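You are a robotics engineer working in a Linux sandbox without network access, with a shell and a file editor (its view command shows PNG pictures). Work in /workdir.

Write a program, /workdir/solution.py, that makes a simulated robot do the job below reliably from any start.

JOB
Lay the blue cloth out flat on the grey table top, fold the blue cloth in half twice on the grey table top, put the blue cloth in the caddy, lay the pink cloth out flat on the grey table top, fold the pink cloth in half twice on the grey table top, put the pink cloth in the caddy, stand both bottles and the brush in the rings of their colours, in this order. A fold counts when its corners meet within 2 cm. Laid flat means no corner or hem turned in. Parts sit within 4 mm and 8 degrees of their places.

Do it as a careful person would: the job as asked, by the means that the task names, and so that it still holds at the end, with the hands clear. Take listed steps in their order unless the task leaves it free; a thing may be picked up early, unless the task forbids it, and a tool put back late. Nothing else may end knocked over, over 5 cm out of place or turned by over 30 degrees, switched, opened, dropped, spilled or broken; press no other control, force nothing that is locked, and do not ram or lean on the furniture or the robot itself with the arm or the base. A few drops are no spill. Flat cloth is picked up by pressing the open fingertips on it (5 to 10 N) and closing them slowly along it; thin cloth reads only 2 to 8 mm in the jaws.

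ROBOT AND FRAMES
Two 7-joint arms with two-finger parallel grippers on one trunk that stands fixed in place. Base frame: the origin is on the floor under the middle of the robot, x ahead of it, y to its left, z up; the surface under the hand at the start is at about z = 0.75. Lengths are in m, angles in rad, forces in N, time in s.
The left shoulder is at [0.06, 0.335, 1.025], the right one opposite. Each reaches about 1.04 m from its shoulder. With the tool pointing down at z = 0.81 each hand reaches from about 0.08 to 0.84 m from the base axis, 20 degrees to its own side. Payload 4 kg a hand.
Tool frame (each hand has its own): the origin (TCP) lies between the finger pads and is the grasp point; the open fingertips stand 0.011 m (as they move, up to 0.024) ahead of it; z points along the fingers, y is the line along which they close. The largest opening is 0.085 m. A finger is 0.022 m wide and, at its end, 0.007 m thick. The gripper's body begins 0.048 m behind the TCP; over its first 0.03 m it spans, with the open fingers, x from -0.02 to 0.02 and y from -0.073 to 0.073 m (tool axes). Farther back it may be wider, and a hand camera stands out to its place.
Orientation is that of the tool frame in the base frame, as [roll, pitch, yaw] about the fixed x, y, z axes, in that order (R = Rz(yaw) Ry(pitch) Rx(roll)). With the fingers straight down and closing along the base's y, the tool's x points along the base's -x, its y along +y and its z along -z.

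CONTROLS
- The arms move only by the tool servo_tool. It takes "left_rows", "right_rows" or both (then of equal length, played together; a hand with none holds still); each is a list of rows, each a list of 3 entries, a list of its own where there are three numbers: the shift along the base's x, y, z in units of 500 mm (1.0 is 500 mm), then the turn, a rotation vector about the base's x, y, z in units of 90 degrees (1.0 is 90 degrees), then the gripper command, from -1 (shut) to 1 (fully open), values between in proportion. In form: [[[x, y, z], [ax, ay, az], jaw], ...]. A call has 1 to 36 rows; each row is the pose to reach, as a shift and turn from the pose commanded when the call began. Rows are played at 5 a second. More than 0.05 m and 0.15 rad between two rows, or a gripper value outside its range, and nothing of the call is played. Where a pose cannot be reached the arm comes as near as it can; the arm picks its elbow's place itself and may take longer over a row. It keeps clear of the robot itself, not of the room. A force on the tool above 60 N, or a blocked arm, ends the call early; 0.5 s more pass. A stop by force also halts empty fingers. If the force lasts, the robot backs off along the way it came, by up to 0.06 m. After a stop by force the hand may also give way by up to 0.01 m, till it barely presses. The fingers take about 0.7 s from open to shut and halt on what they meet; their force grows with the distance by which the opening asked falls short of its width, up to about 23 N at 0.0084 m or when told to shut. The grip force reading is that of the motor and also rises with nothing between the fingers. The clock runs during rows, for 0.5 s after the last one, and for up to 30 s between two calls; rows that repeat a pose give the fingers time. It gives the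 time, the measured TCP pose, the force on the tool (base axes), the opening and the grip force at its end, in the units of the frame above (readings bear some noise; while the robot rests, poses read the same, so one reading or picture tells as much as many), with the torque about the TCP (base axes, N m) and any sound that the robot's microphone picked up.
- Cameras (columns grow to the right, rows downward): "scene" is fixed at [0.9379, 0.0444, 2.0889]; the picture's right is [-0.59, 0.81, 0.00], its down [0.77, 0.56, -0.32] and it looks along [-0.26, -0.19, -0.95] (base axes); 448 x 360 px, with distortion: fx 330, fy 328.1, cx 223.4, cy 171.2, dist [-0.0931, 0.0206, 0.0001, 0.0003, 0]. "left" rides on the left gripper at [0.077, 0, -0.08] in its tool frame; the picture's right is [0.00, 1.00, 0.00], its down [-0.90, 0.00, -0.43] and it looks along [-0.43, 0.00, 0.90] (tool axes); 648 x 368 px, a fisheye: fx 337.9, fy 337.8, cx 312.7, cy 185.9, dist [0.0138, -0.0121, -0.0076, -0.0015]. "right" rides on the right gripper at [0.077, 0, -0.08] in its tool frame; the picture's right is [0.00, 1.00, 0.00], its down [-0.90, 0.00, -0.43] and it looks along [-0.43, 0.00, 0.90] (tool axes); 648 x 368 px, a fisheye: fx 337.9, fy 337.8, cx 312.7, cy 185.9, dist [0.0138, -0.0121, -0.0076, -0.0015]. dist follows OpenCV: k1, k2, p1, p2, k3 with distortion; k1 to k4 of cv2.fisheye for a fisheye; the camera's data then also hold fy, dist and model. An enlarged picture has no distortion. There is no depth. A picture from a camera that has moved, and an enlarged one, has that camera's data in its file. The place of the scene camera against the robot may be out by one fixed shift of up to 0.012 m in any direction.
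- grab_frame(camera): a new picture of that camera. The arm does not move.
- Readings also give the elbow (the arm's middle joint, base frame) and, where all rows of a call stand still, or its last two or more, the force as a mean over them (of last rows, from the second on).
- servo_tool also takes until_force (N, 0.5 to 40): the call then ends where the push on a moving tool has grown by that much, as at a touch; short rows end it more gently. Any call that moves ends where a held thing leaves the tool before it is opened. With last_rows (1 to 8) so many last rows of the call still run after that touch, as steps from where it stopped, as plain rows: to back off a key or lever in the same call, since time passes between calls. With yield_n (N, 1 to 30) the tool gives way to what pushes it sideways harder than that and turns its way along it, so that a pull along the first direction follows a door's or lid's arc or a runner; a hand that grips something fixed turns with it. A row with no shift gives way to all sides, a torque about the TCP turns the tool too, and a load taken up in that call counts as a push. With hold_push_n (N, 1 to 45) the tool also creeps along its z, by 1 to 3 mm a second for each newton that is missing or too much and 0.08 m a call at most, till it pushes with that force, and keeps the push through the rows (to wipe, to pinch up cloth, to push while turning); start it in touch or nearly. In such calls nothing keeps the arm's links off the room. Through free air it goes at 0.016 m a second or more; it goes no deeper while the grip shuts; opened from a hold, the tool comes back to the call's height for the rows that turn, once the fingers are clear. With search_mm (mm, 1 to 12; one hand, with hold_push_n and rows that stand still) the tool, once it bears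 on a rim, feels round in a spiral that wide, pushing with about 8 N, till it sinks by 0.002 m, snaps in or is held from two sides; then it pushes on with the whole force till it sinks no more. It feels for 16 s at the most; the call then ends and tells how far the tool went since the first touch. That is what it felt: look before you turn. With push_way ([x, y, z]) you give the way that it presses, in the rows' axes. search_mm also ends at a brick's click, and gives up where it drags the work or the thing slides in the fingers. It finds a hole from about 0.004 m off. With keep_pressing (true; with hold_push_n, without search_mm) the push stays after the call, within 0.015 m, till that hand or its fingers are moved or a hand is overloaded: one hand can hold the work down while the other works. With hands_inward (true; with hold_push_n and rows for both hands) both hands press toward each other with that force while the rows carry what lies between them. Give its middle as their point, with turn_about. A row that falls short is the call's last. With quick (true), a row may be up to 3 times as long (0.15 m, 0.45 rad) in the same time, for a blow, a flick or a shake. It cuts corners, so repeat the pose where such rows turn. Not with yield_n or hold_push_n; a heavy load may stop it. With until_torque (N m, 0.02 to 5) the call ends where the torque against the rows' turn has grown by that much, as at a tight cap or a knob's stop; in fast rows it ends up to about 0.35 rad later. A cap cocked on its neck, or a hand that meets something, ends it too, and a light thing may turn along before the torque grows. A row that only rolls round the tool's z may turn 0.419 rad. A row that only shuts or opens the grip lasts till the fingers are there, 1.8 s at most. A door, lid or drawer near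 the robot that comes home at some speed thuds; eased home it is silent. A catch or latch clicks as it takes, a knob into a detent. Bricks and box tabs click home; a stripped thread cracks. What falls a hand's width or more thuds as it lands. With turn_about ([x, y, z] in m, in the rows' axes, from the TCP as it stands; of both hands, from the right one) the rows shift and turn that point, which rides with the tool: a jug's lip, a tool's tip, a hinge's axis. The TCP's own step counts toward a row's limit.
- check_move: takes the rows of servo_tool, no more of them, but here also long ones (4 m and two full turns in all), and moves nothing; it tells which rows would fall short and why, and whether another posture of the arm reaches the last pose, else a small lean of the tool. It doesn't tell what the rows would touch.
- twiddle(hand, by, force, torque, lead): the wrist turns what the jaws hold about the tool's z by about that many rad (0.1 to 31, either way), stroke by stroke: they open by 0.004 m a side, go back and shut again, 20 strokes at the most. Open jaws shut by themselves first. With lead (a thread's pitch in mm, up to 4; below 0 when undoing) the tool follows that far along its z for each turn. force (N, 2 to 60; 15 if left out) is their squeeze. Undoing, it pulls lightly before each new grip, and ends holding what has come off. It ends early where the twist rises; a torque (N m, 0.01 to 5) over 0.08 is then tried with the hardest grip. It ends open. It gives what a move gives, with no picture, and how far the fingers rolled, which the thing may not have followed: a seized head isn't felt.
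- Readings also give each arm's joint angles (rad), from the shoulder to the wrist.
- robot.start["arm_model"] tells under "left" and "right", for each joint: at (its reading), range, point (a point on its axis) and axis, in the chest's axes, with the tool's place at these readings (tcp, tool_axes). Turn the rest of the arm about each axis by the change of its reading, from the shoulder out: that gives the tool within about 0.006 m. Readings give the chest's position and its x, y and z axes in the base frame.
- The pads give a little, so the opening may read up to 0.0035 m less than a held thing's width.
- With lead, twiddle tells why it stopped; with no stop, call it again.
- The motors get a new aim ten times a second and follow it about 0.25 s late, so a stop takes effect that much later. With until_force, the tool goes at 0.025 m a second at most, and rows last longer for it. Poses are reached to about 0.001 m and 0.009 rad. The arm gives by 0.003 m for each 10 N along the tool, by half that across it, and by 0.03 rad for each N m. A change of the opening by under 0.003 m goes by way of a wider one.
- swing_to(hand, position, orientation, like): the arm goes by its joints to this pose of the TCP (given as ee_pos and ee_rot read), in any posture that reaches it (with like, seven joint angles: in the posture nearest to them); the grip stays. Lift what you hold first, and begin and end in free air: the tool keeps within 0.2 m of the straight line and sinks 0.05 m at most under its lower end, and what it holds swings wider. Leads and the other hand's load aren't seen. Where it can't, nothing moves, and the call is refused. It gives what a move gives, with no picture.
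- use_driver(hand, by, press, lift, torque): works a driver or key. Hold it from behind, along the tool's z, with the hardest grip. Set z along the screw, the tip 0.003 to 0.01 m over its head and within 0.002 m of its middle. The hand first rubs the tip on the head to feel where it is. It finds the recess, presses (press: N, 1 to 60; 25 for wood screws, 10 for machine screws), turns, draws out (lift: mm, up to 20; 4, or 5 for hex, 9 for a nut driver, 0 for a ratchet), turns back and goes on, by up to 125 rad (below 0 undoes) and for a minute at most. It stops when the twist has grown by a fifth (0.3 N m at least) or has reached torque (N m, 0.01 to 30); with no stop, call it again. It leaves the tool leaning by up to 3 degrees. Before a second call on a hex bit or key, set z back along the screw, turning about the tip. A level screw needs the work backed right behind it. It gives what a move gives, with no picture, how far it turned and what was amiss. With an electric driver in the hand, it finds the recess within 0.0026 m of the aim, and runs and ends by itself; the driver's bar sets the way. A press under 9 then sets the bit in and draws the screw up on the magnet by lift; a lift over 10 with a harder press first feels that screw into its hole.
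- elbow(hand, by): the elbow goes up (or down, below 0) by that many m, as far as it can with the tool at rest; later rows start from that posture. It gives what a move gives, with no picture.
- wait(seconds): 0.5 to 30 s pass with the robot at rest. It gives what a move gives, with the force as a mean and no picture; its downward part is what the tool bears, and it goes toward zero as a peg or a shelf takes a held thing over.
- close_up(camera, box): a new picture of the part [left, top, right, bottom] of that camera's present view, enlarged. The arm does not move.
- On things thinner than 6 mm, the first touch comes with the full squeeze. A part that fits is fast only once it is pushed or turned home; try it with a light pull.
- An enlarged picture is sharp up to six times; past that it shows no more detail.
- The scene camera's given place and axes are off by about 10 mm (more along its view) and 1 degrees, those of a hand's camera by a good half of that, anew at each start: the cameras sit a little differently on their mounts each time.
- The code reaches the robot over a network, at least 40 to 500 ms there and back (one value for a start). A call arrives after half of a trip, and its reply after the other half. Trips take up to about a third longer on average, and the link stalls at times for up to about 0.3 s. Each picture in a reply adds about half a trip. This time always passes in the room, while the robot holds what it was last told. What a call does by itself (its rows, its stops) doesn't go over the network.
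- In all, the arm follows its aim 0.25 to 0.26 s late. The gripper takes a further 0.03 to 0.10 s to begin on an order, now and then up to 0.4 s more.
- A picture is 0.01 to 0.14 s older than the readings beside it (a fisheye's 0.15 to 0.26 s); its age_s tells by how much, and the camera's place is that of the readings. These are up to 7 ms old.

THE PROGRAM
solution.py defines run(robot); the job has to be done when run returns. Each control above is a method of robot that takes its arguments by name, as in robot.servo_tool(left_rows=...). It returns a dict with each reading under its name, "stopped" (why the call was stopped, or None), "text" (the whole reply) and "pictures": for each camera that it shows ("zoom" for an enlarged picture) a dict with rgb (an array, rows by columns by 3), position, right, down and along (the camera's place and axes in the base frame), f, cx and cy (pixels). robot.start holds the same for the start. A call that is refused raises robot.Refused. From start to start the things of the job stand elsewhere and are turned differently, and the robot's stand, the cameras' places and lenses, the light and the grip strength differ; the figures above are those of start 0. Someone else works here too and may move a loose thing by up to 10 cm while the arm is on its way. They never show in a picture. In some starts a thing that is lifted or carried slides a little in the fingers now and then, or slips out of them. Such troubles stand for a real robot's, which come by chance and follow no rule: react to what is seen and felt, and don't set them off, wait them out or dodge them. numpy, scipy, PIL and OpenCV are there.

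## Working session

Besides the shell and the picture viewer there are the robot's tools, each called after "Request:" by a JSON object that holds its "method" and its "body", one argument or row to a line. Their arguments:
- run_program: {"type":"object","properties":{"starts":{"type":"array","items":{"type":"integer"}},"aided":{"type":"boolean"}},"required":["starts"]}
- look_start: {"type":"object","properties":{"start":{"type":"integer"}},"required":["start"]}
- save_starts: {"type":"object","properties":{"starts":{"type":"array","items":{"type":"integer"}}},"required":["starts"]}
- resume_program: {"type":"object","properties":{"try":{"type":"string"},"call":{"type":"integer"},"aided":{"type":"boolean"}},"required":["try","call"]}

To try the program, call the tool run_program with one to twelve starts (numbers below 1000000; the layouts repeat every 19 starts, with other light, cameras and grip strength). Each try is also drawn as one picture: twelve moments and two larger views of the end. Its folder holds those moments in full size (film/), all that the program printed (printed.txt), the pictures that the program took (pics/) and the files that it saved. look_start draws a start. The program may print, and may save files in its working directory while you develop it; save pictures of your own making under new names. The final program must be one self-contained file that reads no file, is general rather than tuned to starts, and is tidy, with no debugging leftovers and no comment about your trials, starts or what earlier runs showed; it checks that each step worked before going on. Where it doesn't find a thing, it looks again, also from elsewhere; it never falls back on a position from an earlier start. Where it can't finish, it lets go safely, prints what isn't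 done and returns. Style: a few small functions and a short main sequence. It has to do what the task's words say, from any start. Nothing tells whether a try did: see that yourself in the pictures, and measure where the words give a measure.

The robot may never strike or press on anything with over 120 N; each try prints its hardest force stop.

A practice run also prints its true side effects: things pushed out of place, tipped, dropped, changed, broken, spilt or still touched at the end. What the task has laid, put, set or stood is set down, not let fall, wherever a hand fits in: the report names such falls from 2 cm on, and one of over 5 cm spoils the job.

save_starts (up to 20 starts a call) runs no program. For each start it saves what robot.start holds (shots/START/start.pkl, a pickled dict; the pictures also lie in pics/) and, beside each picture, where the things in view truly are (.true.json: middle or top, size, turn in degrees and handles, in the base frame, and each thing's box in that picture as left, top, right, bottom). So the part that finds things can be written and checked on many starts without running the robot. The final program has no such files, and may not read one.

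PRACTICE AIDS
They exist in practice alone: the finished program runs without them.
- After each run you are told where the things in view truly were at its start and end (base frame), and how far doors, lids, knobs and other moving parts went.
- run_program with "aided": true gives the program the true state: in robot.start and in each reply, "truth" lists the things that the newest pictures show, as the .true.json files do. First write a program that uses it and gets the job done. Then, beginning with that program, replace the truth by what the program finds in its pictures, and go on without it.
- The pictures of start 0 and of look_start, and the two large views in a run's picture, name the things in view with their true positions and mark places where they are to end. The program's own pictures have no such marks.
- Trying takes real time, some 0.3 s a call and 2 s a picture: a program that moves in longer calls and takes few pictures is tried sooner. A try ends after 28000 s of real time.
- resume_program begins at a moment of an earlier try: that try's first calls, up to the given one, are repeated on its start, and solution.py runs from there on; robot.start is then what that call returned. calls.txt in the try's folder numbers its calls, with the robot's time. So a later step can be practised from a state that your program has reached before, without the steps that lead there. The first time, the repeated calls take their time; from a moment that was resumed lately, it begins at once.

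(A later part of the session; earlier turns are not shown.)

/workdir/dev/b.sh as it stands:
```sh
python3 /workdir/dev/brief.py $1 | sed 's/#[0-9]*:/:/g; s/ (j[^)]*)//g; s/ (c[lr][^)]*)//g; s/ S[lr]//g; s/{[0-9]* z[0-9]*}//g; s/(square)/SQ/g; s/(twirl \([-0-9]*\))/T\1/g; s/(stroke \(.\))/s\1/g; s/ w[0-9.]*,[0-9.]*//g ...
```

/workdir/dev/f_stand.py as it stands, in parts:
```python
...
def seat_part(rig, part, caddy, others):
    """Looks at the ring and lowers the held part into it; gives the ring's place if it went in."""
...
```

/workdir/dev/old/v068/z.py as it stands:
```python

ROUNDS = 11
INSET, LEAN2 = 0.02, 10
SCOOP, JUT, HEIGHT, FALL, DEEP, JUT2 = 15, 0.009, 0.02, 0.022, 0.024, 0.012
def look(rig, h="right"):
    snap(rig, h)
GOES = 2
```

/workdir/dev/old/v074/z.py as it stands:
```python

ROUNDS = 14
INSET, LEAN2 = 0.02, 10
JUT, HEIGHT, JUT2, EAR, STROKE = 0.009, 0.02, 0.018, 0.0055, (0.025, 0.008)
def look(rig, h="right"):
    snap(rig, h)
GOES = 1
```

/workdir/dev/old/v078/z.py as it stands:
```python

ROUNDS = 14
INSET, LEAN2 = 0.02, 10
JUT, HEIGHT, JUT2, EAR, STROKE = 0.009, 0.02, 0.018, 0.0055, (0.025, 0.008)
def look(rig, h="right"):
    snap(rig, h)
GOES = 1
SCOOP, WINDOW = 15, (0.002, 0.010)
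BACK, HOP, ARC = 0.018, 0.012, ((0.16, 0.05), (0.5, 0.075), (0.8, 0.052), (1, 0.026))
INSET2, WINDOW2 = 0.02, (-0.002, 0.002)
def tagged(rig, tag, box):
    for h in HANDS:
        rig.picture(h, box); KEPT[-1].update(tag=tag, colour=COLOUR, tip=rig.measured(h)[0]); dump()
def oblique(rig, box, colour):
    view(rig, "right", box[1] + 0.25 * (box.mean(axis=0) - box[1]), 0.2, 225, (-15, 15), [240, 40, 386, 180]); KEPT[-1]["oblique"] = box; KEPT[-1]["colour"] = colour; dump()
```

```bash
cd /workdir; cat > dev/bb.sh <<'EOF'
sh /workdir/dev/b.sh $1 | sed 's/ (seated[^]]*\])*)//g; s/ (short[^)]*)//g; s/ w[0-9][0-9.]*//g; s/ (front[^)]*)//; s/ e\[[^]]*\]//g; s/ (p[12] 0\.[0-7] 0\.[0-7] 0\.[0-7])//g; s/ (q 0\.[0-7] 0\.[0-7])//g; s/ !#[0-9]* seat_part[^(]*//g; s/ s2 s1 / S /g'
EOF
sh dev/bb.sh 084; python3 dev/lay.py 084
```

```text
084_start38 (v0) 
  pink t=38 4:23 
  blue t=72 6:31 7:37 12:37 17:37 18:59 19:100 20:100 SQ 21:100 s2 22:100 23:100 32:52 (p2 0.2 4.0 0.5) (p1 0.1 1.1 0.2) (AGAIN) 34:51 36:34 37:92 T94 38:78 39:88 40:90 SQ 41:92 42:100 SQ 43:100 s0 44:100 45:100 52:52{F1 5,7} S 53:52{F1 6,5} 54:52{F1 4,9} 61:27{F2 9} s1 62:27{F2 10} T-88 65:27{F2 10} 66:26{F2 10} 
  pink t=784 68:39 70:30 71:78 T-81 72:85 73:100 74:100 SQ 75:100 76:100 85:53{F1 7,5} S 86:53{F1 6,6} 87:53{F1 6,5} 94:27{F2 12} s1 95:27{F2 12} T-89 98:27{F2 11} 99:27{F2 14}
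084_start40 (v1) 
  pink t=32 4:29 
  blue t=62 7:27 9:28 15:28 21:29 23:47 24:97 s2 25:99 26:99 SQ 27:100 28:100 37:51{F1 3,22} (p2 0.4 0.5 0.9) S 38:51{F1 4,8} 39:51{F1 4,9} 46:26{F2 9} s1 47:26{F2 9} T-83 50:26{F2 10} 51:26{F2 10} 
  pink t=461 53:24 55:29 56:73 57:100 58:100 59:100 SQ 60:100 61:100 70:50{F1 7,9} S 71:51{F1 5,7} 72:51{F1 4,4} 81:22{F2 46} (p1 0.1 2.8 0.3) (q 2.1 0.2) s1 82:23{F2 44} (p1 0.2 2.1 0.3) (q 2.3 0.2) s1 83:23{F2 45} (p1 0.4 2.0 0.2) (q 2.3 0.2) (AGAIN) 85:24{F2 45} 87:30{F1 34,19} 89:38 T63 90:46 92:67 93:100 94:100 SQ 95:98 96:99 97:99 104:47{F1 23,6} (q 1.3 0.6) S 105:48{F1 10,5} (q 0.9 0.5) 106:49{F1 10,5} 115:26{F2 31} (p1 1.8 1.2 0.7) (q 2.1 1.0) s1 116:26{F2 31} (p1 1.7 1.4 0.8) (q 2.3 1.0) s1 117:27{F2 32} (p1 1.8 1.2 0.6) (q 2.1 0.9) (AGAIN) 119:27{F2 32} 121:24{F2 63} T59 122:26{F2 70} 123:61 T-74 124:58 125:90 126:95 127:95 SQ 128:100 129:100 140:51{F1 20,6} (p2 0.1 0.8 1.0) S 141:51{F1 13,3} (p2 0.1 0.2 0.9) 142:52{F1 13,4} 149:26{F2 10} 150:26{F2 10} T-87 153:27{F2 10} 154:26{F2 12} !#787 travel r m28 (search 2.2)
084_start42 (v0) 
  pink t=32 4:26 
  blue t=56 6:30 8:32 14:32 20:31 21:53 22:94 s1 s3 23:97 24:97 SQ 25:100 s0 26:100 27:100 36:51{F1 3,6} S 37:51{F1 3,6} 38:52{F1 4,7} 45:26{F2 7} s1 46:26{F2 5} T-86 49:26{F2 7} 50:26{F2 13} 
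  pink t=478 52:23 54:28 55:83 T-63 56:77 57:87 58:87 SQ 59:100 60:100 67:52{F1 6,19} S 68:52{F1 6,11} 69:52{F1 5,11} 76:27{F2 12} s1 77:27{F2 13} T-87 80:27{F2 14} 81:28{F2 18} (p1 0.9 0.2 0.3) (q 1.3 0.5) (AGAIN) 83:28{F2 18} 84:44 86:53 T63 87:53 88:82 89:80 T-87 90:77 91:79 SQ 92:100 s0 93:100 94:100 101:52{F1 4,20} S 102:52{F1 4,13} 103:52{F1 4,14} 110:27{F2 18} (p1 0.7 1.2 0.6) s1 111:27{F2 18} T-88 114:27{F2 19} 115:28{F2 24} (p1 1.3 0.3 0.5) (q 1.3 0.8) (AGAIN) 117:28{F2 24} 118:32 T-8 119:33 121:45 122:83 123:94 124:94 SQ 125:99 s3 126:100 T-88 127:98 128:100 SQ 129:100 s3 130:100 T180 131:81 132:99 134:98 s1 135:100 136:100 SQ 137:100 s0 138:100 139:100 148:52{F1 4,7} S 149:52{F1 4,8} 150:52{F1 4,8} 157:27{F2 10} s1 158:27{F2 11} T-90 161:27{F2 11} 162:28{F2 18} (p1 1.0 0.3 0.3) (q 1.4 0.6) (AGAIN) (STOPPED the pink cloth is not folded in the caddy)
084_start44 (v1) 
  pink t=40 4:28 
  blue t=70 6:28 8:33 14:33 20:34 21:64 22:69 T80 23:70 24:74 25:76 T87 26:77 27:80 28:82 29:85 30:86 SQ 31:100 s3 32:100 T-90 33:98 34:99 SQ 35:100 s3 36:100 37:100 SQ 38:100 39:100 46:52{F1 8,4} S 47:52{F1 8,4} 48:52{F1 6,5} 55:26{F2 9} s1 56:26{F2 8} T-91 59:26{F2 13} 60:28{F2 17} (q 1.5 0.4) (AGAIN) 62:28{F2 17} 63:34 64:43 T-57 65:43 66:80 67:82 SQ 68:100 69:100 78:51{F1 7,1} S 79:51{F1 8,1} 80:51{F1 9,2} 87:26{F2 16} s1 88:26{F2 15} T-85 91:26{F2 16} 92:27{F2 27} 
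  pink t=1257 94:27 96:38 97:74 T87 98:71 99:100 s3 100:100 101:100 SQ 102:100 103:100 112:53{F1 8,4} S 113:53{F1 8,4} 114:53{F1 8,4} 121:27{F2 15} s1 122:27{F2 16} (p1 0.8 0.3 0.2) T-90 125:27{F2 16} 126:28{F2 13} (q 1.2 0.3) (AGAIN) (STOPPED the pink cloth is not folded in the caddy)
084_start45 (v1) 
  pink t=29 4:20 
  blue t=54 6:30 7:41 12:41 17:41 22:42 23:65 T61 24:64 25:99 T89 26:93 27:99 SQ 28:100 s2 29:100 30:100 37:52{F1 5,6} S 38:52{F1 6,6} 39:52{F1 7,6} 46:26{F2 12} s1 47:26{F2 10} T-90 50:26{F2 11} 51:26{F2 13} 
  pink t=488 53:24 55:24 57:22 59:25 61:28 62:50 T57 63:49 64:60 T-65 65:69 66:98 T88 67:85 68:92 69:92 SQ 70:98 s0 71:98 T93 72:84 73:86 74:86 SQ 75:90 T84 76:83 77:88 78:88 SQ 79:91 80:97 81:100 SQ 82:100 83:100 90:51{F1 11,7} S 91:51{F1 10,8} 92:52{F1 9,10} 99:29{F2 32} (q 1.3 0.4) s1 100:29{F2 32} (q 1.3 0.4) s1 101:29{F2 32} (q 1.3 0.4) (AGAIN) 103:29{F2 32} 105:27{F1 8,10} 107:29{F1 17,37} 109:48 111:49{F1 29,18} 113:48{F1 26,20} 115:48{F1 26,9} 117:50{F1 32,28} 119:48 120:97 121:98 SQ 122:100 s2 123:100 124:100 133:51{F1 8,2} (q 1.0 0.3) S 134:51{F1 8,2} (q 1.0 0.3) 135:52{F1 8,1} 146:28{F2 17} (p1 1.2 0.3 0.3) (q 0.9 0.7) 147:28{F2 17} (p1 1.2 0.3 0.4) (q 0.9 0.7) 148:28{F2 17} (p1 1.2 0.3 0.3) (q 0.9 0.7) (AGAIN) (STOPPED the pink cloth is not folded in the caddy)
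084_start48 (v0) 
  pink t=32 4:22 
  blue t=58 6:27 !#38 trail l m383 the held thing left the tool 8:15 14:15 20:20 21:52 22:95 s2 23:97 24:95 25:95 SQ 26:100 s1 s3 27:100 28:100 SQ 29:100 s2 30:100 31:100 SQ 32:98 s1 s3 33:99 !#202 drag r m21  the held thing left the too 34:100 45:50{F1 5,11} S 46:50{F1 7,10} 47:51{F1 7,10} 48:51{F1 9,10} 55:26{F2 13} s1 56:26{F2 13} T-91 59:25{F2 14} 60:27{F2 18} (p1 1.1 0.4 0.4) (q 0.8 0.6) 
  pink t=655 62:40 63:33 64:76 T79 65:70 66:79 67:79 SQ 68:92 T96 69:80 70:89 71:90 SQ 72:98 73:100 82:51{F1 11,8} (p2 0.6 0.4 1.0) S 83:52{F1 11,7} 84:52{F1 12,7} 91:28{F2 15} (p1 0.7 0.3 0.9) s1 92:28{F2 14} T-85 95:27{F2 14} 96:27{F2 16}(search 2.0)(search 4.1)
084_start50 (v1) 
  blue t=36 4:35 5:33 10:33 15:34 17:42 18:70 19:99 s3 20:100 21:99 SQ 22:100 23:100 32:52{F1 8,5} S 33:52{F1 7,6} 34:52{F1 8,5} 41:27{F2 16} (p1 0.8 0.2 0.4) s1 42:27{F2 16} (p1 0.8 0.3 0.3) T-87 45:27{F2 15} 46:26{F2 7} 
  pink t=473 48:26 50:31 51:56 52:100 53:100 SQ 54:100 55:100 66:51{F1 6,3} S 67:51{F1 6,2} 68:52{F1 6,3} 75:27{F2 9} s1 76:27{F2 8} T-87 79:27{F2 8} 80:28{F2 18} (q 1.6 0.5) (AGAIN) 82:28{F2 18} 83:34 84:38 85:81 86:100 87:100 SQ 88:100 s2 89:100 90:100 101:52{F1 27,3} (p1 0.1 0.3 1.3) S 102:52{F1 16,3} 103:52{F1 17,2} 110:27{F2 18} s1 111:27{F2 19} (p1 0.8 0.3 0.3) T-87 114:27{F2 18} 115:28{F2 13} (q 1.1 0.2)
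084_start51 (v1) 
  pink t=34 4:27 
  blue t=63 6:29 8:32 14:32 20:34 21:56 T62 22:52 23:57 24:64 T-65 25:64 26:95 27:96 SQ 28:100 29:97 (AGAIN) 31:34 33:33 T-79 34:33 35:59 36:98 s1 37:99 38:99 SQ 39:100 40:100 49:51{F1 9,6} S 50:51{F1 8,5} 51:51{F1 7,7} 58:26{F2 12} s1 59:26{F2 12} T-86 62:26{F2 14} 63:27{F2 22} (q 1.4 0.3) (AGAIN) 65:27{F2 22} 66:37 68:65 69:97 T-86 70:96 71:98 SQ 72:100 73:100 82:51{F1 23,8} S 83:51{F1 23,8} 84:52{F1 21,8} 91:26{F2 20} s1 92:26{F2 20} T-89 95:26{F2 21} 96:26{F2 19} (p1 0.8 0.2 0.5) 
  pink t=1090 98:26 100:44 101:52 102:99 103:99 SQ 104:100 105:100 116:51{F1 21,4} (p1 0.2 0.3 1.1) S 117:51{F1 13,3} 118:52{F1 12,3} 125:27{F2 8} s1 126:27{F2 8} T-87 129:27{F2 9} 130:27{F2 13}(search 1.3)(search 0.8)
084_start53 (v0) 
  pink t=34 4:24 
  blue t=64 6:32 8:39 14:39 20:37 21:75 T84 22:70 23:70 SQ SOUND the right forearm leant on something, up to 20 N 24:73 25:100 s3 26:100 27:100 SQ 28:100 29:100 38:51{F1 6,16} S 39:51{F1 4,11} (q 0.8 0.5) 40:52{F1 5,12} 49:27{F2 8} s1 50:27{F2 6} T-85 53:26{F2 12} 54:26{F2 17} (q 0.8 0.2) 
  pink t=520 56:22 58:23 59:53 T-71 60:51 61:46 T-61 62:45 63:56 64:70 65:78 66:79 67:81 SQ 68:100 s3 69:100 70:100 81:52{F1 39,5} (p2 0.5 1.2 0.6) (q 0.9 0.4) S 82:52{F1 38,4} (p2 0.5 1.0 0.9) (q 0.8 0.4) S 83:52{F1 36,6} (p2 0.7 1.1 0.8) (q 0.8 0.5) (AGAIN) 85:52{F1 36,6} 87:31{F1 43,27} 88:49 T59 89:49 90:54 T-66 91:56 92:80 T84 93:78 94:95 95:96 SQ 96:100 97:100 108:52{F1 27,4} (p2 0.8 0.3 2.5) S 109:52{F1 25,4} (p2 0.9 0.3 2.1) S 110:52{F1 25,4} (p2 1.0 0.3 2.1) (AGAIN) 112:52{F1 25,4} 113:34 114:61 115:48 116:66 117:100 s3 118:100 119:100 SQ 120:100 121:100 128:52{F1 12,5} S 129:52{F1 11,6} 130:52{F1 11,6} 137:27{F2 14} s1 138:27{F2 13} T-87 141:27{F2 17} 142:27{F2 12} (q 0.8 0.8)
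084_start54 (v0) 
  blue t=39 4:30 6:29 12:29 18:28 19:52 20:61 21:98 22:99 SQ !#115 let_go l m38  !#115 let_go r m38  23:100 24:100 31:51{F1 4,9} S 32:51{F1 4,9} 33:51{F1 5,9} 40:27{F2 14} s1 41:26{F2 14} T-85 44:26{F2 14} 45:27{F2 18} (q 1.4 0.3) (AGAIN) 47:27{F2 18} 48:32 49:43 50:79 51:95 52:97 SQ !#280 let_go l m24  !#280 let_go r m39  53:98 54:96 65:51{F1 5,29} (p2 0.4 6.4 1.8) (AGAIN) 67:52{F1 5,29} 68:29 69:77 70:78 71:78 SQ !#372 let_go r m26  72:96 73:96 SQ !#389 let_go r m21  74:100 75:98 86:51{F1 3,30} (p2 1.0 2.1 0.4) S 87:51{F1 3,19} (p2 0.8 0.9 2.1) S 88:51{F1 5,20} (p2 1.0 0.3 0.9) SOUND the right forearm leant on something, up to 16 N 89:51{F1 5,18} 90:51{F1 8,18} 97:26{F2 21} (p1 0.9 0.2 0.4) s1 98:26{F2 22} (p1 0.9 0.3 0.4) T-90 101:26{F2 21} 102:27{F2 21} (p1 0.8 0.3 0.5) (q 1.5 0.4) (AGAIN) 104:27{F2 21} 105:38 106:62 107:97 108:98 SQ 109:100 110:99 121:51{F1 4,22} (p2 0.6 0.6 1.3) S 122:51{F1 4,15} 123:51{F1 5,14} 130:26{F2 14} s1 131:26{F2 14} T-89 134:26{F2 14} 135:28{F2 25} (q 2.1 0.6) (AGAIN) (STOPPED the blue cloth is not folded in the caddy)
084_start55 (v0) 
  pink t=34 4:31 
  blue t=68 7:30 8:38 13:38 18:37 23:37 24:77 25:100 26:100 SQ 27:100 28:100 39:51{F1 4,22} (q 1.0 0.5) S 40:51{F1 6,17} (q 0.9 0.3) 41:52{F1 6,15} 42:51{F1 6,14} 49:28 (p1 1.1 1.0 0.7) (q 1.2 0.7) s1 50:28 (p1 1.0 1.0 0.5) (q 1.3 0.6) s1 51:28 (p1 0.8 0.9 0.2) (q 1.4 0.5) (AGAIN) 53:29 55:16{F2 56} 57:20 59:16 61:45 63:41 65:54 67:55 69:51 70:98 s1 72:99 T75 73:80 74:88 75:88 SQ 76:81 T79 77:80 78:84 SQ 79:100 80:100 91:52{F1 9,3} S 92:52{F1 10,3} 93:51{F1 10,4} 94:51{F1 10,3} 101:27{F2 16} s1 102:27{F2 15} T-86 105:27{F2 16} 106:28{F2 23} (q 1.6 0.7) (AGAIN) 108:28{F2 23} 109:41 T-4 110:42 111:45 112:98 s0 113:99 114:98 SQ 115:100 116:100 127:51{F1 9,2} S 128:51{F1 9,2}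 129:52{F1 8,3} 136:26{F2 10} s1 137:26{F2 10} T-86 140:26{F2 10} 141:26{F2 15} 
  pink t=1437 143:32 144:35 145:57 T65 146:57 147:99 148:99 SQ 149:100 s2 150:100 151:100 162:52{F1 16,9} (p1 0.2 0.3 0.9) S 163:52{F1 10,5} 164:52{F1 14,4} 171:28{F2 26} (p1 1.4 0.3 0.4) (q 0.8 0.8) s1 172:28{F2 27} (p1 1.3 0.3 0.3) (q 0.8 0.8) s1 173:28{F2 27} (p1 1.3 0.3 0.3) (q 0.9 0.8) (AGAIN) (STOPPED the pink cloth is not folded in the caddy)
084_start56 (v1) 
  pink t=34 4:24 
  blue t=59 6:34 7:40 12:40 17:38 18:64 19:97 s2 s3 20:98 21:98 SQ 22:100 23:100 32:51{F1 2,6} S 33:51{F1 2,6} 34:51{F1 3,4} 35:51{F1 3,4} 42:26{F2 6} s1 43:26{F2 7} T-90 46:26{F2 15} 47:26{F2 23} 
  pink t=473 49:24 51:20 T-43 52:19 53:60 54:99 55:99 SQ 56:100 57:100 68:51{F1 5,18} (p2 0.5 0.3 0.8) S 69:52{F1 5,12} 70:52{F1 4,11} 77:27{F2 9} s1 78:27{F2 9} T-88 81:26{F2 12} 82:27{F2 22}
38:052 v0 l[142/31 133/4]-5,1,0 r[144/29 131/0]-5,2,4  
      F2 1,-4,1 7,-7,0 2,-3,7 w [0.0109] -> stowed 3,-4,0 7,-5,0 5,-2,8 k066
38:085 v0 l[137/31 132/9 130/1]-2,4,3 r[131/22 133/11 130/6]-1,-7,1  
      F2 4,-2,2 10,-6,2 7,-4,4 w [0.0032] -> stowed 2,0,4 8,-2,4 6,-4,12 k099
40:037 v1 l[137/31 125/12 127/13]-16,-7,13 r[134/28 135/11 130/1]-2,-2,1  
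      F2 6,-7,-2 7,-3,2 4,-2,3 w [0.0031] -> stowed 6,-1,0 8,1,5 1,3,8 k051
40:140 v1 l[127/23 130/20 128/10 126/5]-17,-11,1 r[132/30 130/20 130/10 131/2]-6,-1,2  
      F2 -4,-6,3 6,-8,3 -2,-6,4 w [0.0032] -> stowed 0,-4,3 9,-4,6 -1,-2,6 k154
42:036 v0 l[139/30 130/3 128/-0]-2,2,0 r[144/35 132/6 130/2]-4,-5,1  
      F2 3,-3,0 3,-4,1 -1,-1,3 w [0.0032] -> stowed 13,0,-3 11,-1,-2 10,0,2 k050
42:067 v0 l[141/30 137/4]-17,-8,5 r[143/32 131/1]-3,-5,1  
      F2 2,-7,3 1,-4,4 -7,1,7 w [0.0031] -> stowed 0,-2,4 -3,2,5 -10,13,8 k081
42:101 v0 l[140/28 129/-0]-1,4,0 r[146/32 135/3]-17,-4,10  
      F2 3,-1,1 10,-11,-1 -3,-2,7 w [0.0031] -> stowed 2,-1,0 7,-4,-1 -8,13,8 k115
42:148 v0 l[139/33 133/10 129/-0]-4,1,1 r[142/29 137/3 134/0]-7,0,2  
      F2 1,-4,1 6,-9,0 -1,-3,6 w [0.0034] -> stowed 1,1,1 4,-1,1 -6,13,7 k162
44:046 v1 l[147/30 134/-0]-4,3,6 r[143/28 130/0]-3,-3,1  
      F2 2,-4,2 4,-6,4 1,-1,5 w [0.0032] -> stowed 3,-1,3 5,-1,7 -2,14,8 k060
44:078 v1 l[142/33 138/10 133/4]-7,-1,-1 r[133/25 133/10 132/1]0,0,1  
      F2 2,-10,0 1,-1,5 -5,-1,10 w [0.0026] -> stowed 3,-2,0 -4,5,10 -10,1,24 k092
44:112 v1 l[136/30 133/11 132/1]-3,7,1 r[141/30 134/1 133/0]0,-4,0  
      F2 6,-4,0 11,-11,-1 7,-7,0 w [0.0031] -> stowed 6,0,1 10,-1,1 5,11,2 k126
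45:037 v1 l[141/29 128/-0]-4,4,-1 r[141/28 128/1]-1,-5,2  
      F2 3,-3,-1 6,-8,-1 -2,-5,3 w [0.0084] -> stowed 4,4,4 9,0,5 0,4,12 k051
48:045 v0 l[134/25 132/13 133/10 136/10]-1,-11,1 r[131/26 124/14 124/13 124/13]-3,2,-3  
      F2 -10,0,1 2,-4,1 -8,-1,1 w [0.0032] -> stowed -11,7,0 -3,4,8 -16,8,1 k060
48:082 v0 l[138/29 132/5 128/-0]-6,8,-5 r[138/31 131/9 123/-4]3,-5,6  
      F2 9,-9,-3 10,-10,2 7,-7,4 w [0.0029] -> stowed 13,-4,-1 14,-6,5 8,-3,8 k096
50:032 v1 l[132/26 131/14 129/2]-2,5,1 r[131/29 133/22 130/15]-4,-6,3  
      F2 5,-2,1 11,-11,-1 9,-7,2 w [0.0031] -> stowed 4,1,1 7,0,0 4,2,2 k046
50:066 v1 l[132/35 134/29 130/14 130/14]-3,-1,0 r[136/30 133/11 130/1 130/1]1,-5,3  
      F2 1,-3,0 2,2,0 0,3,5 w [0.0031] -> stowed 1,0,0 -2,15,0 -4,17,2 k080
50:101 v1 l[130/26 129/18 128/9 127/5]0,3,1 r[135/37 137/31 133/23 134/25]-23,-5,13  
      F2 3,0,1 10,-16,0 6,-6,9 w [0.0035] -> stowed 3,0,1 -5,-3,2 -2,10,4 k115
51:049 v1 l[136/34 137/21 129/11]-8,3,1 r[138/27 128/2 128/0]-1,-1,6  
      F2 1,-6,0 1,1,1 -5,2,6 w [0.0026] -> stowed 3,-1,0 -3,13,2 -9,15,8 k063
51:082 v1 l[128/32 128/30 128/26]-21,8,4 r[135/24 130/5 127/0]-2,-7,-2  
      F2 9,-18,2 2,-6,2 -2,-3,2 w [0.0029] -> stowed 7,-12,2 -2,3,3 -4,4,3 k096
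51:116 v1 l[130/27 130/19 129/11 132/3]-4,1,0 r[129/29 128/23 128/18 126/13]-13,-13,10  
      F2 1,-3,0 4,-4,0 -1,0,5 w [0.0031] -> stowed 1,-1,0 2,2,0 -4,6,10 k130
53:038 v0 l[129/19 130/13 130/4]-5,-5,14 r[135/32 129/18 127/11]-3,-1,5  
      F2 -2,0,4 3,-3,3 1,-2,6 w [0.0033] -> stowed -4,12,5 1,13,6 -3,14,10 k054
53:128 v0 l[140/29 129/4]-10,6,4 r[143/31 128/1]-1,-5,2  
      F2 5,-8,0 13,-1,1 8,2,3 w [0.0027] -> stowed 1,-1,0 9,8,2 5,9,5 k142
54:031 v0 l[139/26 131/0]-9,0,0 r[138/31 128/12]-1,-3,2  
      F2 1,-8,0 2,2,0 -2,6,1 w [0.003] -> stowed -3,2,0 -2,15,0 -5,17,1 k045
54:086 v0 l[134/31 133/24 132/21 129/20]-23,12,15 r[132/31 129/20 127/13 126/10]1,-3,-1  
      F2 7,-13,0 -1,6,0 -4,6,3 w [0.0033] -> stowed 6,0,1 -2,18,0 -5,18,2 k102
54:121 v0 l[128/29 130/28 129/26 128/25]-17,5,13 r[131/30 129/21 129/14 128/8]1,-4,0  
      F2 5,-9,0 2,1,1 -4,1,4 w [0.0029] -> stowed 1,-1,0 1,20,1 -7,22,3 k135
55:091 v0 l[147/35 145/15 142/10 139/7]-8,4,0 r[130/29 130/19 129/11 128/5]-1,-2,2  
      F2 4,-8,2 2,1,3 -6,2,8 w [0.0032] -> stowed 1,-1,0 1,18,0 -9,18,7 k106
55:127 v0 l[134/36 134/26 134/11 132/5]-8,2,4 r[142/30 129/1 128/0 129/1]-2,0,1  
      F2 2,-7,2 7,-6,3 0,-4,4 w [0.0029] -> stowed 5,-2,6 13,-3,6 4,-2,8 k141
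56:032 v1 l[136/31 133/14 131/0]-5,2,3 r[143/31 130/1 130/0]0,-2,1  
      F2 1,-4,0 4,-4,1 -1,0,3 w [0.0104] -> stowed 16,7,4 20,7,5 20,7,10 k047
56:068 v1 l[145/36 132/9 132/6 133/6]-13,-6,11 r[140/29 134/1 132/-0 131/-1]4,-2,1  
      F2 3,1,5 1,0,5 -6,-1,5 w [0.0029] -> stowed 3,12,6 1,16,6 -8,19,7 k082
[[ 0.6  5.5  0.6]
 [-0.9  8.9  1.6]
 [-1.3  9.9  2.3]] [[3.9 3.5 1.7]
 [5.2 4.6 2.2]
 [5.6 6.  3.8]]
```

```bash
cd /workdir; ls; ls dev; wc -l dev/[a-m]_*.py dev/z.py dev/debug.py; cat dev/z.py; cat dev/mk.sh
```

```text
dev
pics
runs
shots
solution.py
start0
a_core.py
all.py
b.sh
b_see.py
bb.sh
brief.py
c_cloth.py
cb.py
cb2.py
crn.py
d_fold.py
debug.py
e_parts.py
ears.py
f_stand.py
ferr.py
flats.py
hem.py
k.py
land.py
last.sh
lay.py
m_main.py
mk.sh
mont.py
obl.py
old
ortho.py
p.py
parts.sh
pick.py
pred.py
ps.py
raw.py
res.py
sheet.py
show.sh
stw.py
sub.py
tg.py
v.sh
ver.py
ver2.py
ver3.py
ver4.py
wid.py
x.py
x_blue.py
x_parts.py
x_rep.py
y.py
z.py
  217 dev/a_core.py
  104 dev/b_see.py
  293 dev/c_cloth.py
  347 dev/d_fold.py
   89 dev/e_parts.py
  162 dev/f_stand.py
   59 dev/m_main.py
   16 dev/z.py
   87 dev/debug.py
 1374 total

ROUNDS = 25
INSET, LEAN2 = 0.016, 10
JUT, HEIGHT, JUT2, EAR, STROKE = 0.009, 0.02, 0.016, 0.0055, (0.025, 0.008)
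def look(rig, h="right"):
    snap(rig, h)
GOES = 4
LEAST_HALF = 0.1255
SCOOP = {"left": 15, "right": 28}
BACK, HOP, ARC = 0.028, 0.012, ((0.16, 0.05), (0.5, 0.075), (0.8, 0.052), (0.97, 0.028), (1, 0.016))
INSET2, WINDOW2 = 0.02, (-0.002, 0.002)
def tagged(rig, tag, box):
    for h in HANDS:
        rig.picture(h, box); KEPT[-1].update(tag=tag, colour=COLOUR, tip=rig.measured(h)[0]); dump()
def oblique(rig, box, colour):
    view(rig, "right", box[1] + 0.25 * (box.mean(axis=0) - box[1]), 0.2, 225, (-15, 15), [240, 40, 386, 180]); KEPT[-1]["oblique"] = box; KEPT[-1]["colour"] = colour; dump()
cd /workdir; cat dev/[a-h]_*.py "$@" dev/debug.py > solution.py; python3 -c "import solution"; rm -f log.txt; python3 -m pyflakes solution.py 2>/dev/null | grep -v redefinition
```

```bash
cd /workdir; cat dev/d_fold.py
```

```text
# ---------------------------------------------------------------- taking and laying an edge

def feel_front(rig):
    """Where the table's front edge is, by touching it from the robot's side."""
    for y in (-0.06, 0.02):
        start = make_pose((0.22, y), -0.012, 0)
        if approach(rig, {"right": start}):
            rig.move({"right": [start, changed(start, (0.3, 0))]}, until_force=4)
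            rig.move({"right": [rig.pose["right"]] * 10}, hold_push_n=7, push_way=X.tolist())
            edge, push = rig.measured("right")[0][0] + FINGER / 2, -rig.reply["right_wrist_force"][0]
            log("NOTE front %.4f %.1f" % (edge, push))
            rig.move({"right": [changed(rig.pose["right"], (-0.01, 0), rise) for rise in (0, 0.04)]})
            if push > 3:
                return edge
    raise Unfinished("the table's edge is not to be felt")


def ahead(corners):
    """The way across the edge between these corners, away from the robot."""
    return across(unit(corners[1] - corners[0]))


def spanning(goals, corners):
    """The two goals, drawn together or apart till the corners span them."""
    return goals.mean(axis=0) + (goals - goals.mean(axis=0)) * norm(corners[0] - corners[1]) / norm(goals[0] - goals[1])


def edge_grips(corners):
    """For each hand a pose on the edge between the corners, a little in from its own one."""
    way, gap = unit(corners[0] - corners[1]), norm(corners[0] - corners[1])
    lean = np.interp(gap, (0.13, 0.2), (10, 2))
    return {h: leaning(corner - INSET * SIDE[h] * way, nearest(bearing(way), 270 * SIDE[h], 180), SIDE[h] * way, lean)
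            for h, corner in zip(HANDS, corners)}


def sweep(hand, clamp, way, depth, front):
    """Poses in which the inner finger stays on the cloth while the outer one turns its edge up.

    The hand rocks on the inner finger: the outer one begins below the table top, lifts the hem and passes above the table."""
    def pose(span, tilt, lean):
        opening = span * heading(tilt)[0]
        shift, sink = opening / 2 * heading(tilt)
        return changed(clamp, -shift * way, FINGER / 2 * heading(lean)[1] - sink, tilt * way + [0, lean * SIDE[hand]], opening)

    def roomy(tilt, lean):
        start = pose(depth + 0.014, tilt, lean)
        return stretch(hand, start) > FOLDED_ARM and behind(start, HAND_LENGTH)[0] > (0.163 if abs(start[3]) > 180 else 0.09)

    postures = [(tilt, 0) for tilt in range(SCOOP[hand], 10, -1)] + [(10, lean) for lean in range(40)]
    scoop, lean = next((posture for posture in postures if roomy(*posture)), (10, 0))
    ledge = np.clip(clamp[0] - front, 0.012, depth)
    stages = (depth + 0.014, ledge + 0.011, ledge + 0.002, ledge - 0.001, 0), (scoop, scoop, 9, OVER if abs(clamp[3]) > 180 else -12, 0)
    return [pose(*(np.interp(row, (1, 6, 12, 16, 18), values) for values in stages), lean) for row in range(20)]


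def take_edge(rig, grips, way, depth, front):
    """Sweeps that much of an edge into the fingers, or a little more where it must; tells whether they hold it."""
    for extra in (0, 0.004, 0.01):
        paths = {h: sweep(h, changed(grip, (depth + extra) * way), way, depth + extra, front) for h, grip in grips.items()}
        if not extra and not approach(rig, {h: path[0] for h, path in paths.items()}):
            break
        held = gather(rig, paths, 0.012 * way)
        grips = {h: grip for h, grip in grips.items() if h not in held}
        if not grips:
            return True
    return False


def lay_poses(goals, fall):
    """Where the hands must hold an edge that falls that far ahead of them, for its corners to land on the goals."""
    return {h: changed(grip, -fall * ahead(goals), HEIGHT) for h, grip in edge_grips(goals).items()}


def carry_edge(rig, paths):
    """Takes both hands along these poses; tells whether they kept the edge."""
    return rig.move({h: [reaching(h, pose) for pose in path] for h, path in paths.items()}, 0.12) and len(holders(rig)) == 2


def lay(rig, paths, way):
    """Carries the held edge along these poses and lets it fall along `way`; tells whether both hands kept it."""
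    kept = carry_edge(rig, paths)
    if kept:
        if way[1]: look(rig, "right")  # dbg
        let_go(rig, HANDS, way, 0.05, *STROKE)
        if way[1]: rig.wait(0.5); tagged(rig, "laid", NARROW)  # dbg
    return kept


# ---------------------------------------------------------------- flattening, folding and stowing


def best_hem(outline, dice):
    """The turn that brings the likeliest whole hem toward the robot, or None unless the cloth lies nearly open."""
    box = fit_box(outline)
    sides, gaps, _ = box_faults(outline, box)
    hems = []
    for i, bother in enumerate((0.012, 0.016, 0.012, 0)):
        ends = [i, (i + 1) % 4]
        bow = max(abs(depth_in(outline, xy)) for xy in np.linspace(*box[ends], 11)[2:-2])
        if abs(sides[i] - CLOTH) < 0.016 and gaps[ends].max() < 0.024 and bow < 0.006:
            hems.append((gaps[ends].sum() + abs(sides[i] - CLOTH) + bother + 0.03 * dice(), 90 - bearing(box[i] - box[ends[1]])))
    return nearest(min(hems)[1], 0) if hems and area(outline) > 0.75 * CLOTH ** 2 else None


def stroke_corner(rig, box, i, length, height):
    """Strokes a corner of the cloth outward and presses it down."""
    hand, way = HANDS[int(i < 2)], unit(unit(box[i] - box[i - 1]) + unit(box[i] - box[i - 3]))
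    start, end = (reaching(hand, make_pose(box[i] - along * way, height, handy(hand, box[i], bearing(way) + 90)))
                  for along in (length, 0.003))
    if end[1] > rig.between - ROOM - 0.012 and approach(rig, {hand: start}):
        log("NOTE stroke", i)
        rig.move({hand: [start, end]}, speed=0.05)
        rig.move({hand: [rig.pose[hand]] * 15}, hold_push_n=6)


def stroke_corners(rig, outline):
    """Strokes open the corners of an open cloth that are turned in; tells whether there were any."""
    box = fit_box(outline)
    sides, gaps, _ = box_faults(outline, box)
    turned = np.flatnonzero(((gaps > 0.01) | (ears(outline) > EAR)) & (gaps < 0.035) & (np.abs(sides - CLOTH).max() < 0.025))
    for i in turned:
        stroke_corner(rig, box, i, 0.025 + 2 * gaps[i], 0.003)
    return len(turned) > 0


def twirl(rig, colour, xy, goal, turn):
    """Presses the open fingertips on the cloth at xy, turns it and slides it to the goal; gives its outline then."""
    log("NOTE twirl %.0f" % turn)
    yaw = min(-80, bearing(outward("right", goal)) - 200 + abs(turn) / 2) - abs(turn) / 2
    drag(rig, {"right": [reaching("right", make_pose(spot, 0.003 - drawn_back(OPEN), yaw + angle / 2, opening=OPEN))
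                         for spot, angle in ((xy, -turn), ((xy + goal) / 2, turn), (goal, turn))]})
    return see_cloth(rig, colour, goal)


def drag(rig, paths):
    """Presses lightly on the cloth at the first poses and draws it along the others."""
    if approach(rig, {h: path[0] for h, path in paths.items()}) and rig.move({h: path[:1] for h, path in paths.items()}, 0.05):
        rig.move(paths, speed=0.05, hold_push_n=4)
        rig.move({h: [changed(rig.pose[h], rise=0.03)] for h in paths}, speed=0.1)


def ears(outline):
    box = fit_box(outline)
    return np.array([bluntness(outline, way) for way in unit(box - box.mean(axis=0))])


def is_flat(outline, ear):
    sides, gaps, stray = box_faults(outline, fit_box(outline))
    log("NOTE ears", *np.round(1000 * ears(outline)).astype(int))
    return np.abs(sides - CLOTH).max() < 0.011 and max(*gaps, stray) < 0.01 and ears(outline).max() < ear


def slide(rig, box, side, goal):
    """Presses the open fingertips on the cloth, turns that side toward the robot and slides its middle to the goal."""
    turn, pivot = nearest(90 - bearing(box[side[0]] - box[side[1]]), 0), box[NEAR].mean(axis=0) + 0.065 * ahead(box[NEAR])

    def turned(pose, angle):
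        return np.r_[pivot + rotated(pose[:2] - pivot, angle), pose[2], pose[3] + angle, rotated(pose[4:6], angle), pose[6]]

    starts = {h: changed(grip, 0.065 * ahead(box[NEAR]), 0.003 - drawn_back(0.075), opening=0.075)
              for h, grip in edge_grips(box[NEAR]).items()}
    starts["right"][3] += 180 * (turn < -45)
    shift = goal - turned(make_pose(box[side].mean(axis=0), 0, 0), turn)[:2]
    early, shares = min(0, shift[0] + 0.02) * X[:2], np.linspace(0, 1, 2 + int(abs(turn) / 5))
    paths = {h: [changed(turned(starts[h], share * turn), share * early) for share in shares] for h in HANDS}
    drag(rig, {h: [*path, changed(path[-1], shift - early)] for h, path in paths.items()})


def bring_to_edge(rig, colour, box, side, goal):
    """Slides the cloth till that side juts over the table's edge at the goal; gives its box then, or None.

    A jutting side droops and looks shorter than it is, so its place is reckoned from the far side."""
    width, depths = norm(box[side[0]] - box[side[1]]), norm(box[side] - box[np.subtract(side[::-1], 2)])
    for _ in range(3):
        slide(rig, box, side, goal)
        box, side = fit_box(see_cloth(rig, colour, goal + [depths.mean() / 2, 0])), NEAR
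        hidden = depths - norm(box[NEAR] - box[FAR])
        if abs(norm(box[3] - box[0]) - width) > 0.015 or hidden.mean() > 0.02:
            break
        box[NEAR] -= np.clip(hidden.mean(), 0, 0.01) * ahead(box[NEAR])
        log("NOTE jut", *np.round(1000 * (goal - box[NEAR])[:, 0]).astype(int), "hid %.0f" % (1000 * hidden.mean()))
        if np.abs(box[NEAR] - goal)[:, 0].max() < 0.0055:
            return box
    return None


def square_up(rig, colour, outline, place, front):
    """Lifts the cloth by its near hem and draws it onto the table over the front edge; tells whether that was done."""
    stations = ((front + 0.1, 0.15, 0), (front + 0.12, 0.27, 0), (front - 0.05, 0.26, -20), (front - 0.05, 0.16, -20),
                (front + 0.1, 0.04, 0))
    missing = np.interp(box_faults(outline, fit_box(outline))[1][NEAR], (0.007, 0.025), (0, 0.025))
    box = bring_to_edge(rig, colour, fit_box(outline), NEAR, np.array([front - JUT, max(0, place[1] - 0.035)]))
    if box is None:
        return False
    log("NOTE square")
    corners = box[NEAR] + np.outer(missing * [-1, 1], Y[:2])
    ends = lay_poses(spanning(place + CLOTH / 2 * np.array([(1, 1), (1, -1)]), corners), FLAP)
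    paths = {h: [*(changed(end, (x - end[0], 0), height - HEIGHT, (tip, 0)) for x, height, tip in stations), end]
             for h, end in ends.items()}
    return take_edge(rig, edge_grips(corners), ahead(corners), FLAP, front) and lay(rig, paths, X[:2])


def shake_out(rig, colour, outline, place, front, last, dice):
    """Spreads the cloth by its likeliest corners, first turning them abreast; gives the places where it let them go."""
    pairs = likely_pairs(outline, last, dice)
    if pairs and not pair_poses(rig, outline, pairs[0]):
        turn = nearest(90 - bearing(pairs[0][0] - pairs[0][1]), 0, 180)
        expected = place + [0.02, 0] + [rotated(tip - middle(outline), turn) for tip in pairs[0]]
        outline = twirl(rig, colour, middle(outline), place + [0.02, 0], turn)
        pairs = sorted(likely_pairs(outline, [], dice), key=lambda pair: norm(pair - expected).sum())
    poses = next(filter(None, (pair_poses(rig, outline, pair) for pair in pairs)), best_single(rig, outline, "left", dice))
    if poses and len(pinch(rig, poses)) == 2:
        spread(rig, place, front)
        if not holders(rig):
            return np.array([rig.pose[h][:2] - [0.075, 0] for h in HANDS])
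    return []


def flatten(rig, colour, place, front):
    """Spreads the cloth again and again, by ever better corners and at last by a hem, till it lies flat; gives its outline."""
    def dice():
        return random.normal(0, min(0.3, 0.04 * attempt))

    random, last, hems, squared, near_misses = np.random.default_rng(int(rig.reply["time"])), [], 0, False, 0
    for attempt in range(ROUNDS):
        outline = see_cloth(rig, colour, place)
        if stroke_corners(rig, outline):
            outline = see_cloth(rig, colour, place)
        if squared and is_flat(outline, EAR + 0.0007 * near_misses):
            return outline
        turn, near_misses = best_hem(outline, dice) if hems < 4 else None, near_misses + squared
        if turn is None:
            last, hems, squared = shake_out(rig, colour, outline, place, front, last, dice), 0, False
        else:
            if abs(turn) > 25:
                outline = twirl(rig, colour, middle(outline), place + [0.02, 0], turn)
            last, hems, squared = [], hems + 1, square_up(rig, colour, outline, place, front)
        lay_down(rig, place)
    raise Unfinished(f"the {colour} cloth does not lie flat")


def side_below(rig, hand, colour, corner, way):
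    """Both ends of the cloth's side below a folding hand: the far corner, expected at `corner`, and the fold."""
    def end(expected, outward):
        near = points[norm(points - expected) < 0.026]
        out = near @ (outward + SIDE[hand] * across(way))
        return near[out > out.max() - 0.001].mean(axis=0) if len(near) else expected

    pic = rig.picture(hand)
    KEPT[-1].update(tag="held", colour=colour, tip=rig.measured(hand)[0]); dump()  # dbg
    rim = np.argwhere(cv2.morphologyEx(cv2.medianBlur(colour_mask(pic, colour), 3), cv2.MORPH_GRADIENT, np.ones((2, 2))))
    points = on_plane(pic, rim[:, ::-1], 0.003) if len(rim) else rim
    corner = end(corner, way)
    log("CORNER", hand, corner.tolist())
    return corner, end(corner - (CLOTH / 2 + 0.005) * way, -way)


def fold(rig, colour, box, front, first):
    """Lays the near side, which juts over the table's edge, on the far one; tells whether the hands kept it.

    Where the lower half turns out short, the fingers hold more of the upper one, and stop earlier."""
    if not take_edge(rig, edge_grips(box[NEAR]), ahead(box[NEAR]), FLAP, front):
        return False
    fall = 0.018 if first else 0.024
    far, way, ends = box[FAR], ahead(box[FAR]), lay_poses(spanning(box[FAR], box[NEAR]), fall + BACK)
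    paths = {h: [changed(rig.pose[h] + share * (ends[h] - rig.pose[h]), rise=rise) for share, rise in ARC] for h in HANDS}
    for _ in range(4):
        if not carry_edge(rig, paths):
            return False
        rig.wait(0.5)
        before, (far, bend) = far, np.stack([side_below(rig, h, colour, corner, way) for h, corner in zip(HANDS, far)], axis=1)
        goals = spanning(far, box[NEAR])
        ends = lay_poses(goals + 0.004 * across(way) + (0 if first else far[1] - goals[1] - 0.001 * across(way)), fall)
        for h, lower_half, dragged in zip(HANDS, (far - bend) @ way, (far - before) @ way):
            spare = (ends[h] - rig.pose[h])[:2] @ way - max(0, 2 * (lower_half - LEAST_HALF) - max(0, dragged))
            log("HALF", h, "%.0f %.0f %.0f" % (1000 * lower_half, 1000 * (ends[h] - rig.pose[h])[:2] @ way, 1000 * spare))
            ends[h] = changed(ends[h], -first * max(0, spare) * way)
        if max(norm((ends[h] - rig.pose[h])[:3]) for h in HANDS) < 0.005:
            return lay(rig, {h: [ends[h]] for h in HANDS}, way)
        paths = {h: [changed(ends[h], -0.005 * way, HOP), ends[h]] for h in HANDS}
    return lay(rig, paths, way)


def take_pack(rig, colour, box, front):
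    """Slides the folded cloth's four hems over the table's edge and takes them together; tells whether it holds them."""
    side, y = RIGHT, box[:, 1].mean() + 0.03
    for _ in range(3):
        goal = np.array([front - JUT2 + norm(box[side].mean(axis=0) - box.mean(axis=0)), y])
        box = fit_box(twirl(rig, colour, box.mean(axis=0), goal, nearest(-bearing(ahead(box[side])), 0)))
        side, way = NEAR, ahead(box[NEAR])
        log("NOTE jut", *np.round(1000 * (front - box[NEAR, 0])).astype(int))
        if np.abs(box[NEAR, 0] - front + JUT2).max() < 0.006:
            grip = make_pose(box[NEAR].mean(axis=0), 0, bearing(way) - 90)
            return take_edge(rig, {"right": grip}, way, front + 0.018 - grip[0], front)
    return False


def stow(rig, caddy, along):
    """Turns the held cloth and draws it over the caddy's rim, to lie that far along the caddy."""
    start = rig.pose["right"][:2] + [0.012, 0]
    stations = ((0.16, 0.06, 10), (0.06, 0.055, 15), (-0.025, 0.035, 20), (-0.04, 0.014, 20))
    path = [*(make_pose(start + [0.085, 0] - 0.085 * heading(turn), 0.055, turn - 90) for turn in range(0, 91, 10)),
            *(make_pose(on_caddy(caddy, (along, side)), height, caddy[2], (0, tip)) for side, height, tip in stations)]
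    if rig.move({"right": [reaching("right", pose) for pose in path]}, speed=0.1):
        pose = changed(rig.pose["right"], (0, -0.008), opening=0.03)
        rig.move({"right": [pose, pose, pose, changed(pose, (0, -0.012), 0.02), changed(pose, rise=0.06)]}, speed=0.05)


def inspect_fold(rig, colour, xy, first):
    """The box of the folded cloth near xy, and its worst fault, 1 being as much as a good fold may have."""
    outline = see_cloth(rig, colour, xy)
    box, (size, corners) = fit_box(outline), ((0.128, 0.263), FAR) if first else ((0.133, 0.135), [1])
    sides, _, stray = box_faults(outline, box)
    partings = [parting(rig.last_picture, outline, i) for i in corners]
    log("NOTE q %.1f %.1f" % (np.abs(sides - np.tile(size, 2)).max() / 0.0105, stray / 0.015))
    return box, max(np.abs(sides - np.tile(size, 2)).max() / 0.0105, stray / 0.015, *partings)


def finish_fold(rig, colour, xy, first, leeway):
    """Strokes the corners of a fresh fold flat; gives the cloth's box if they then meet, else None."""
    box, fault = inspect_fold(rig, colour, xy, first)
    for _ in range(2 if fault < 3 else 0):
        for i in FAR if first else [1]:
            stroke_corner(rig, box, i, 0.04, 0.007 if first else 0.009)
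        box, fault = inspect_fold(rig, colour, box.mean(axis=0), first)
        if fault < leeway:
            return box
    return None


def fold_and_stow(rig, colour, place, front, caddy, along, leeway):
    """One go at laying the cloth flat, folding it twice and putting it in the caddy; tells whether all went well."""
    box = fit_box(flatten(rig, colour, place, front))
    for first, side, y in ((True, NEAR, max(0, place[1] - 0.03)), (False, RIGHT, max(0.025, place[1] - 0.1))):
        box = bring_to_edge(rig, colour, box, side, np.array([front - JUT, y]))
        if box is None or not fold(rig, colour, box, front, first):
            return False
        box = finish_fold(rig, colour, box[FAR].mean(axis=0) - [CLOTH / 4, 0], first, leeway)
        if box is None:
            return False
    caddy = find_caddy(rig, caddy[:2])
    if not take_pack(rig, colour, box, front):
        return False
    stow(rig, caddy, along)
    return not holders(rig) and inspect_fold(rig, colour, on_caddy(caddy, (along, 0)), False)[1] < leeway + 0.2
```

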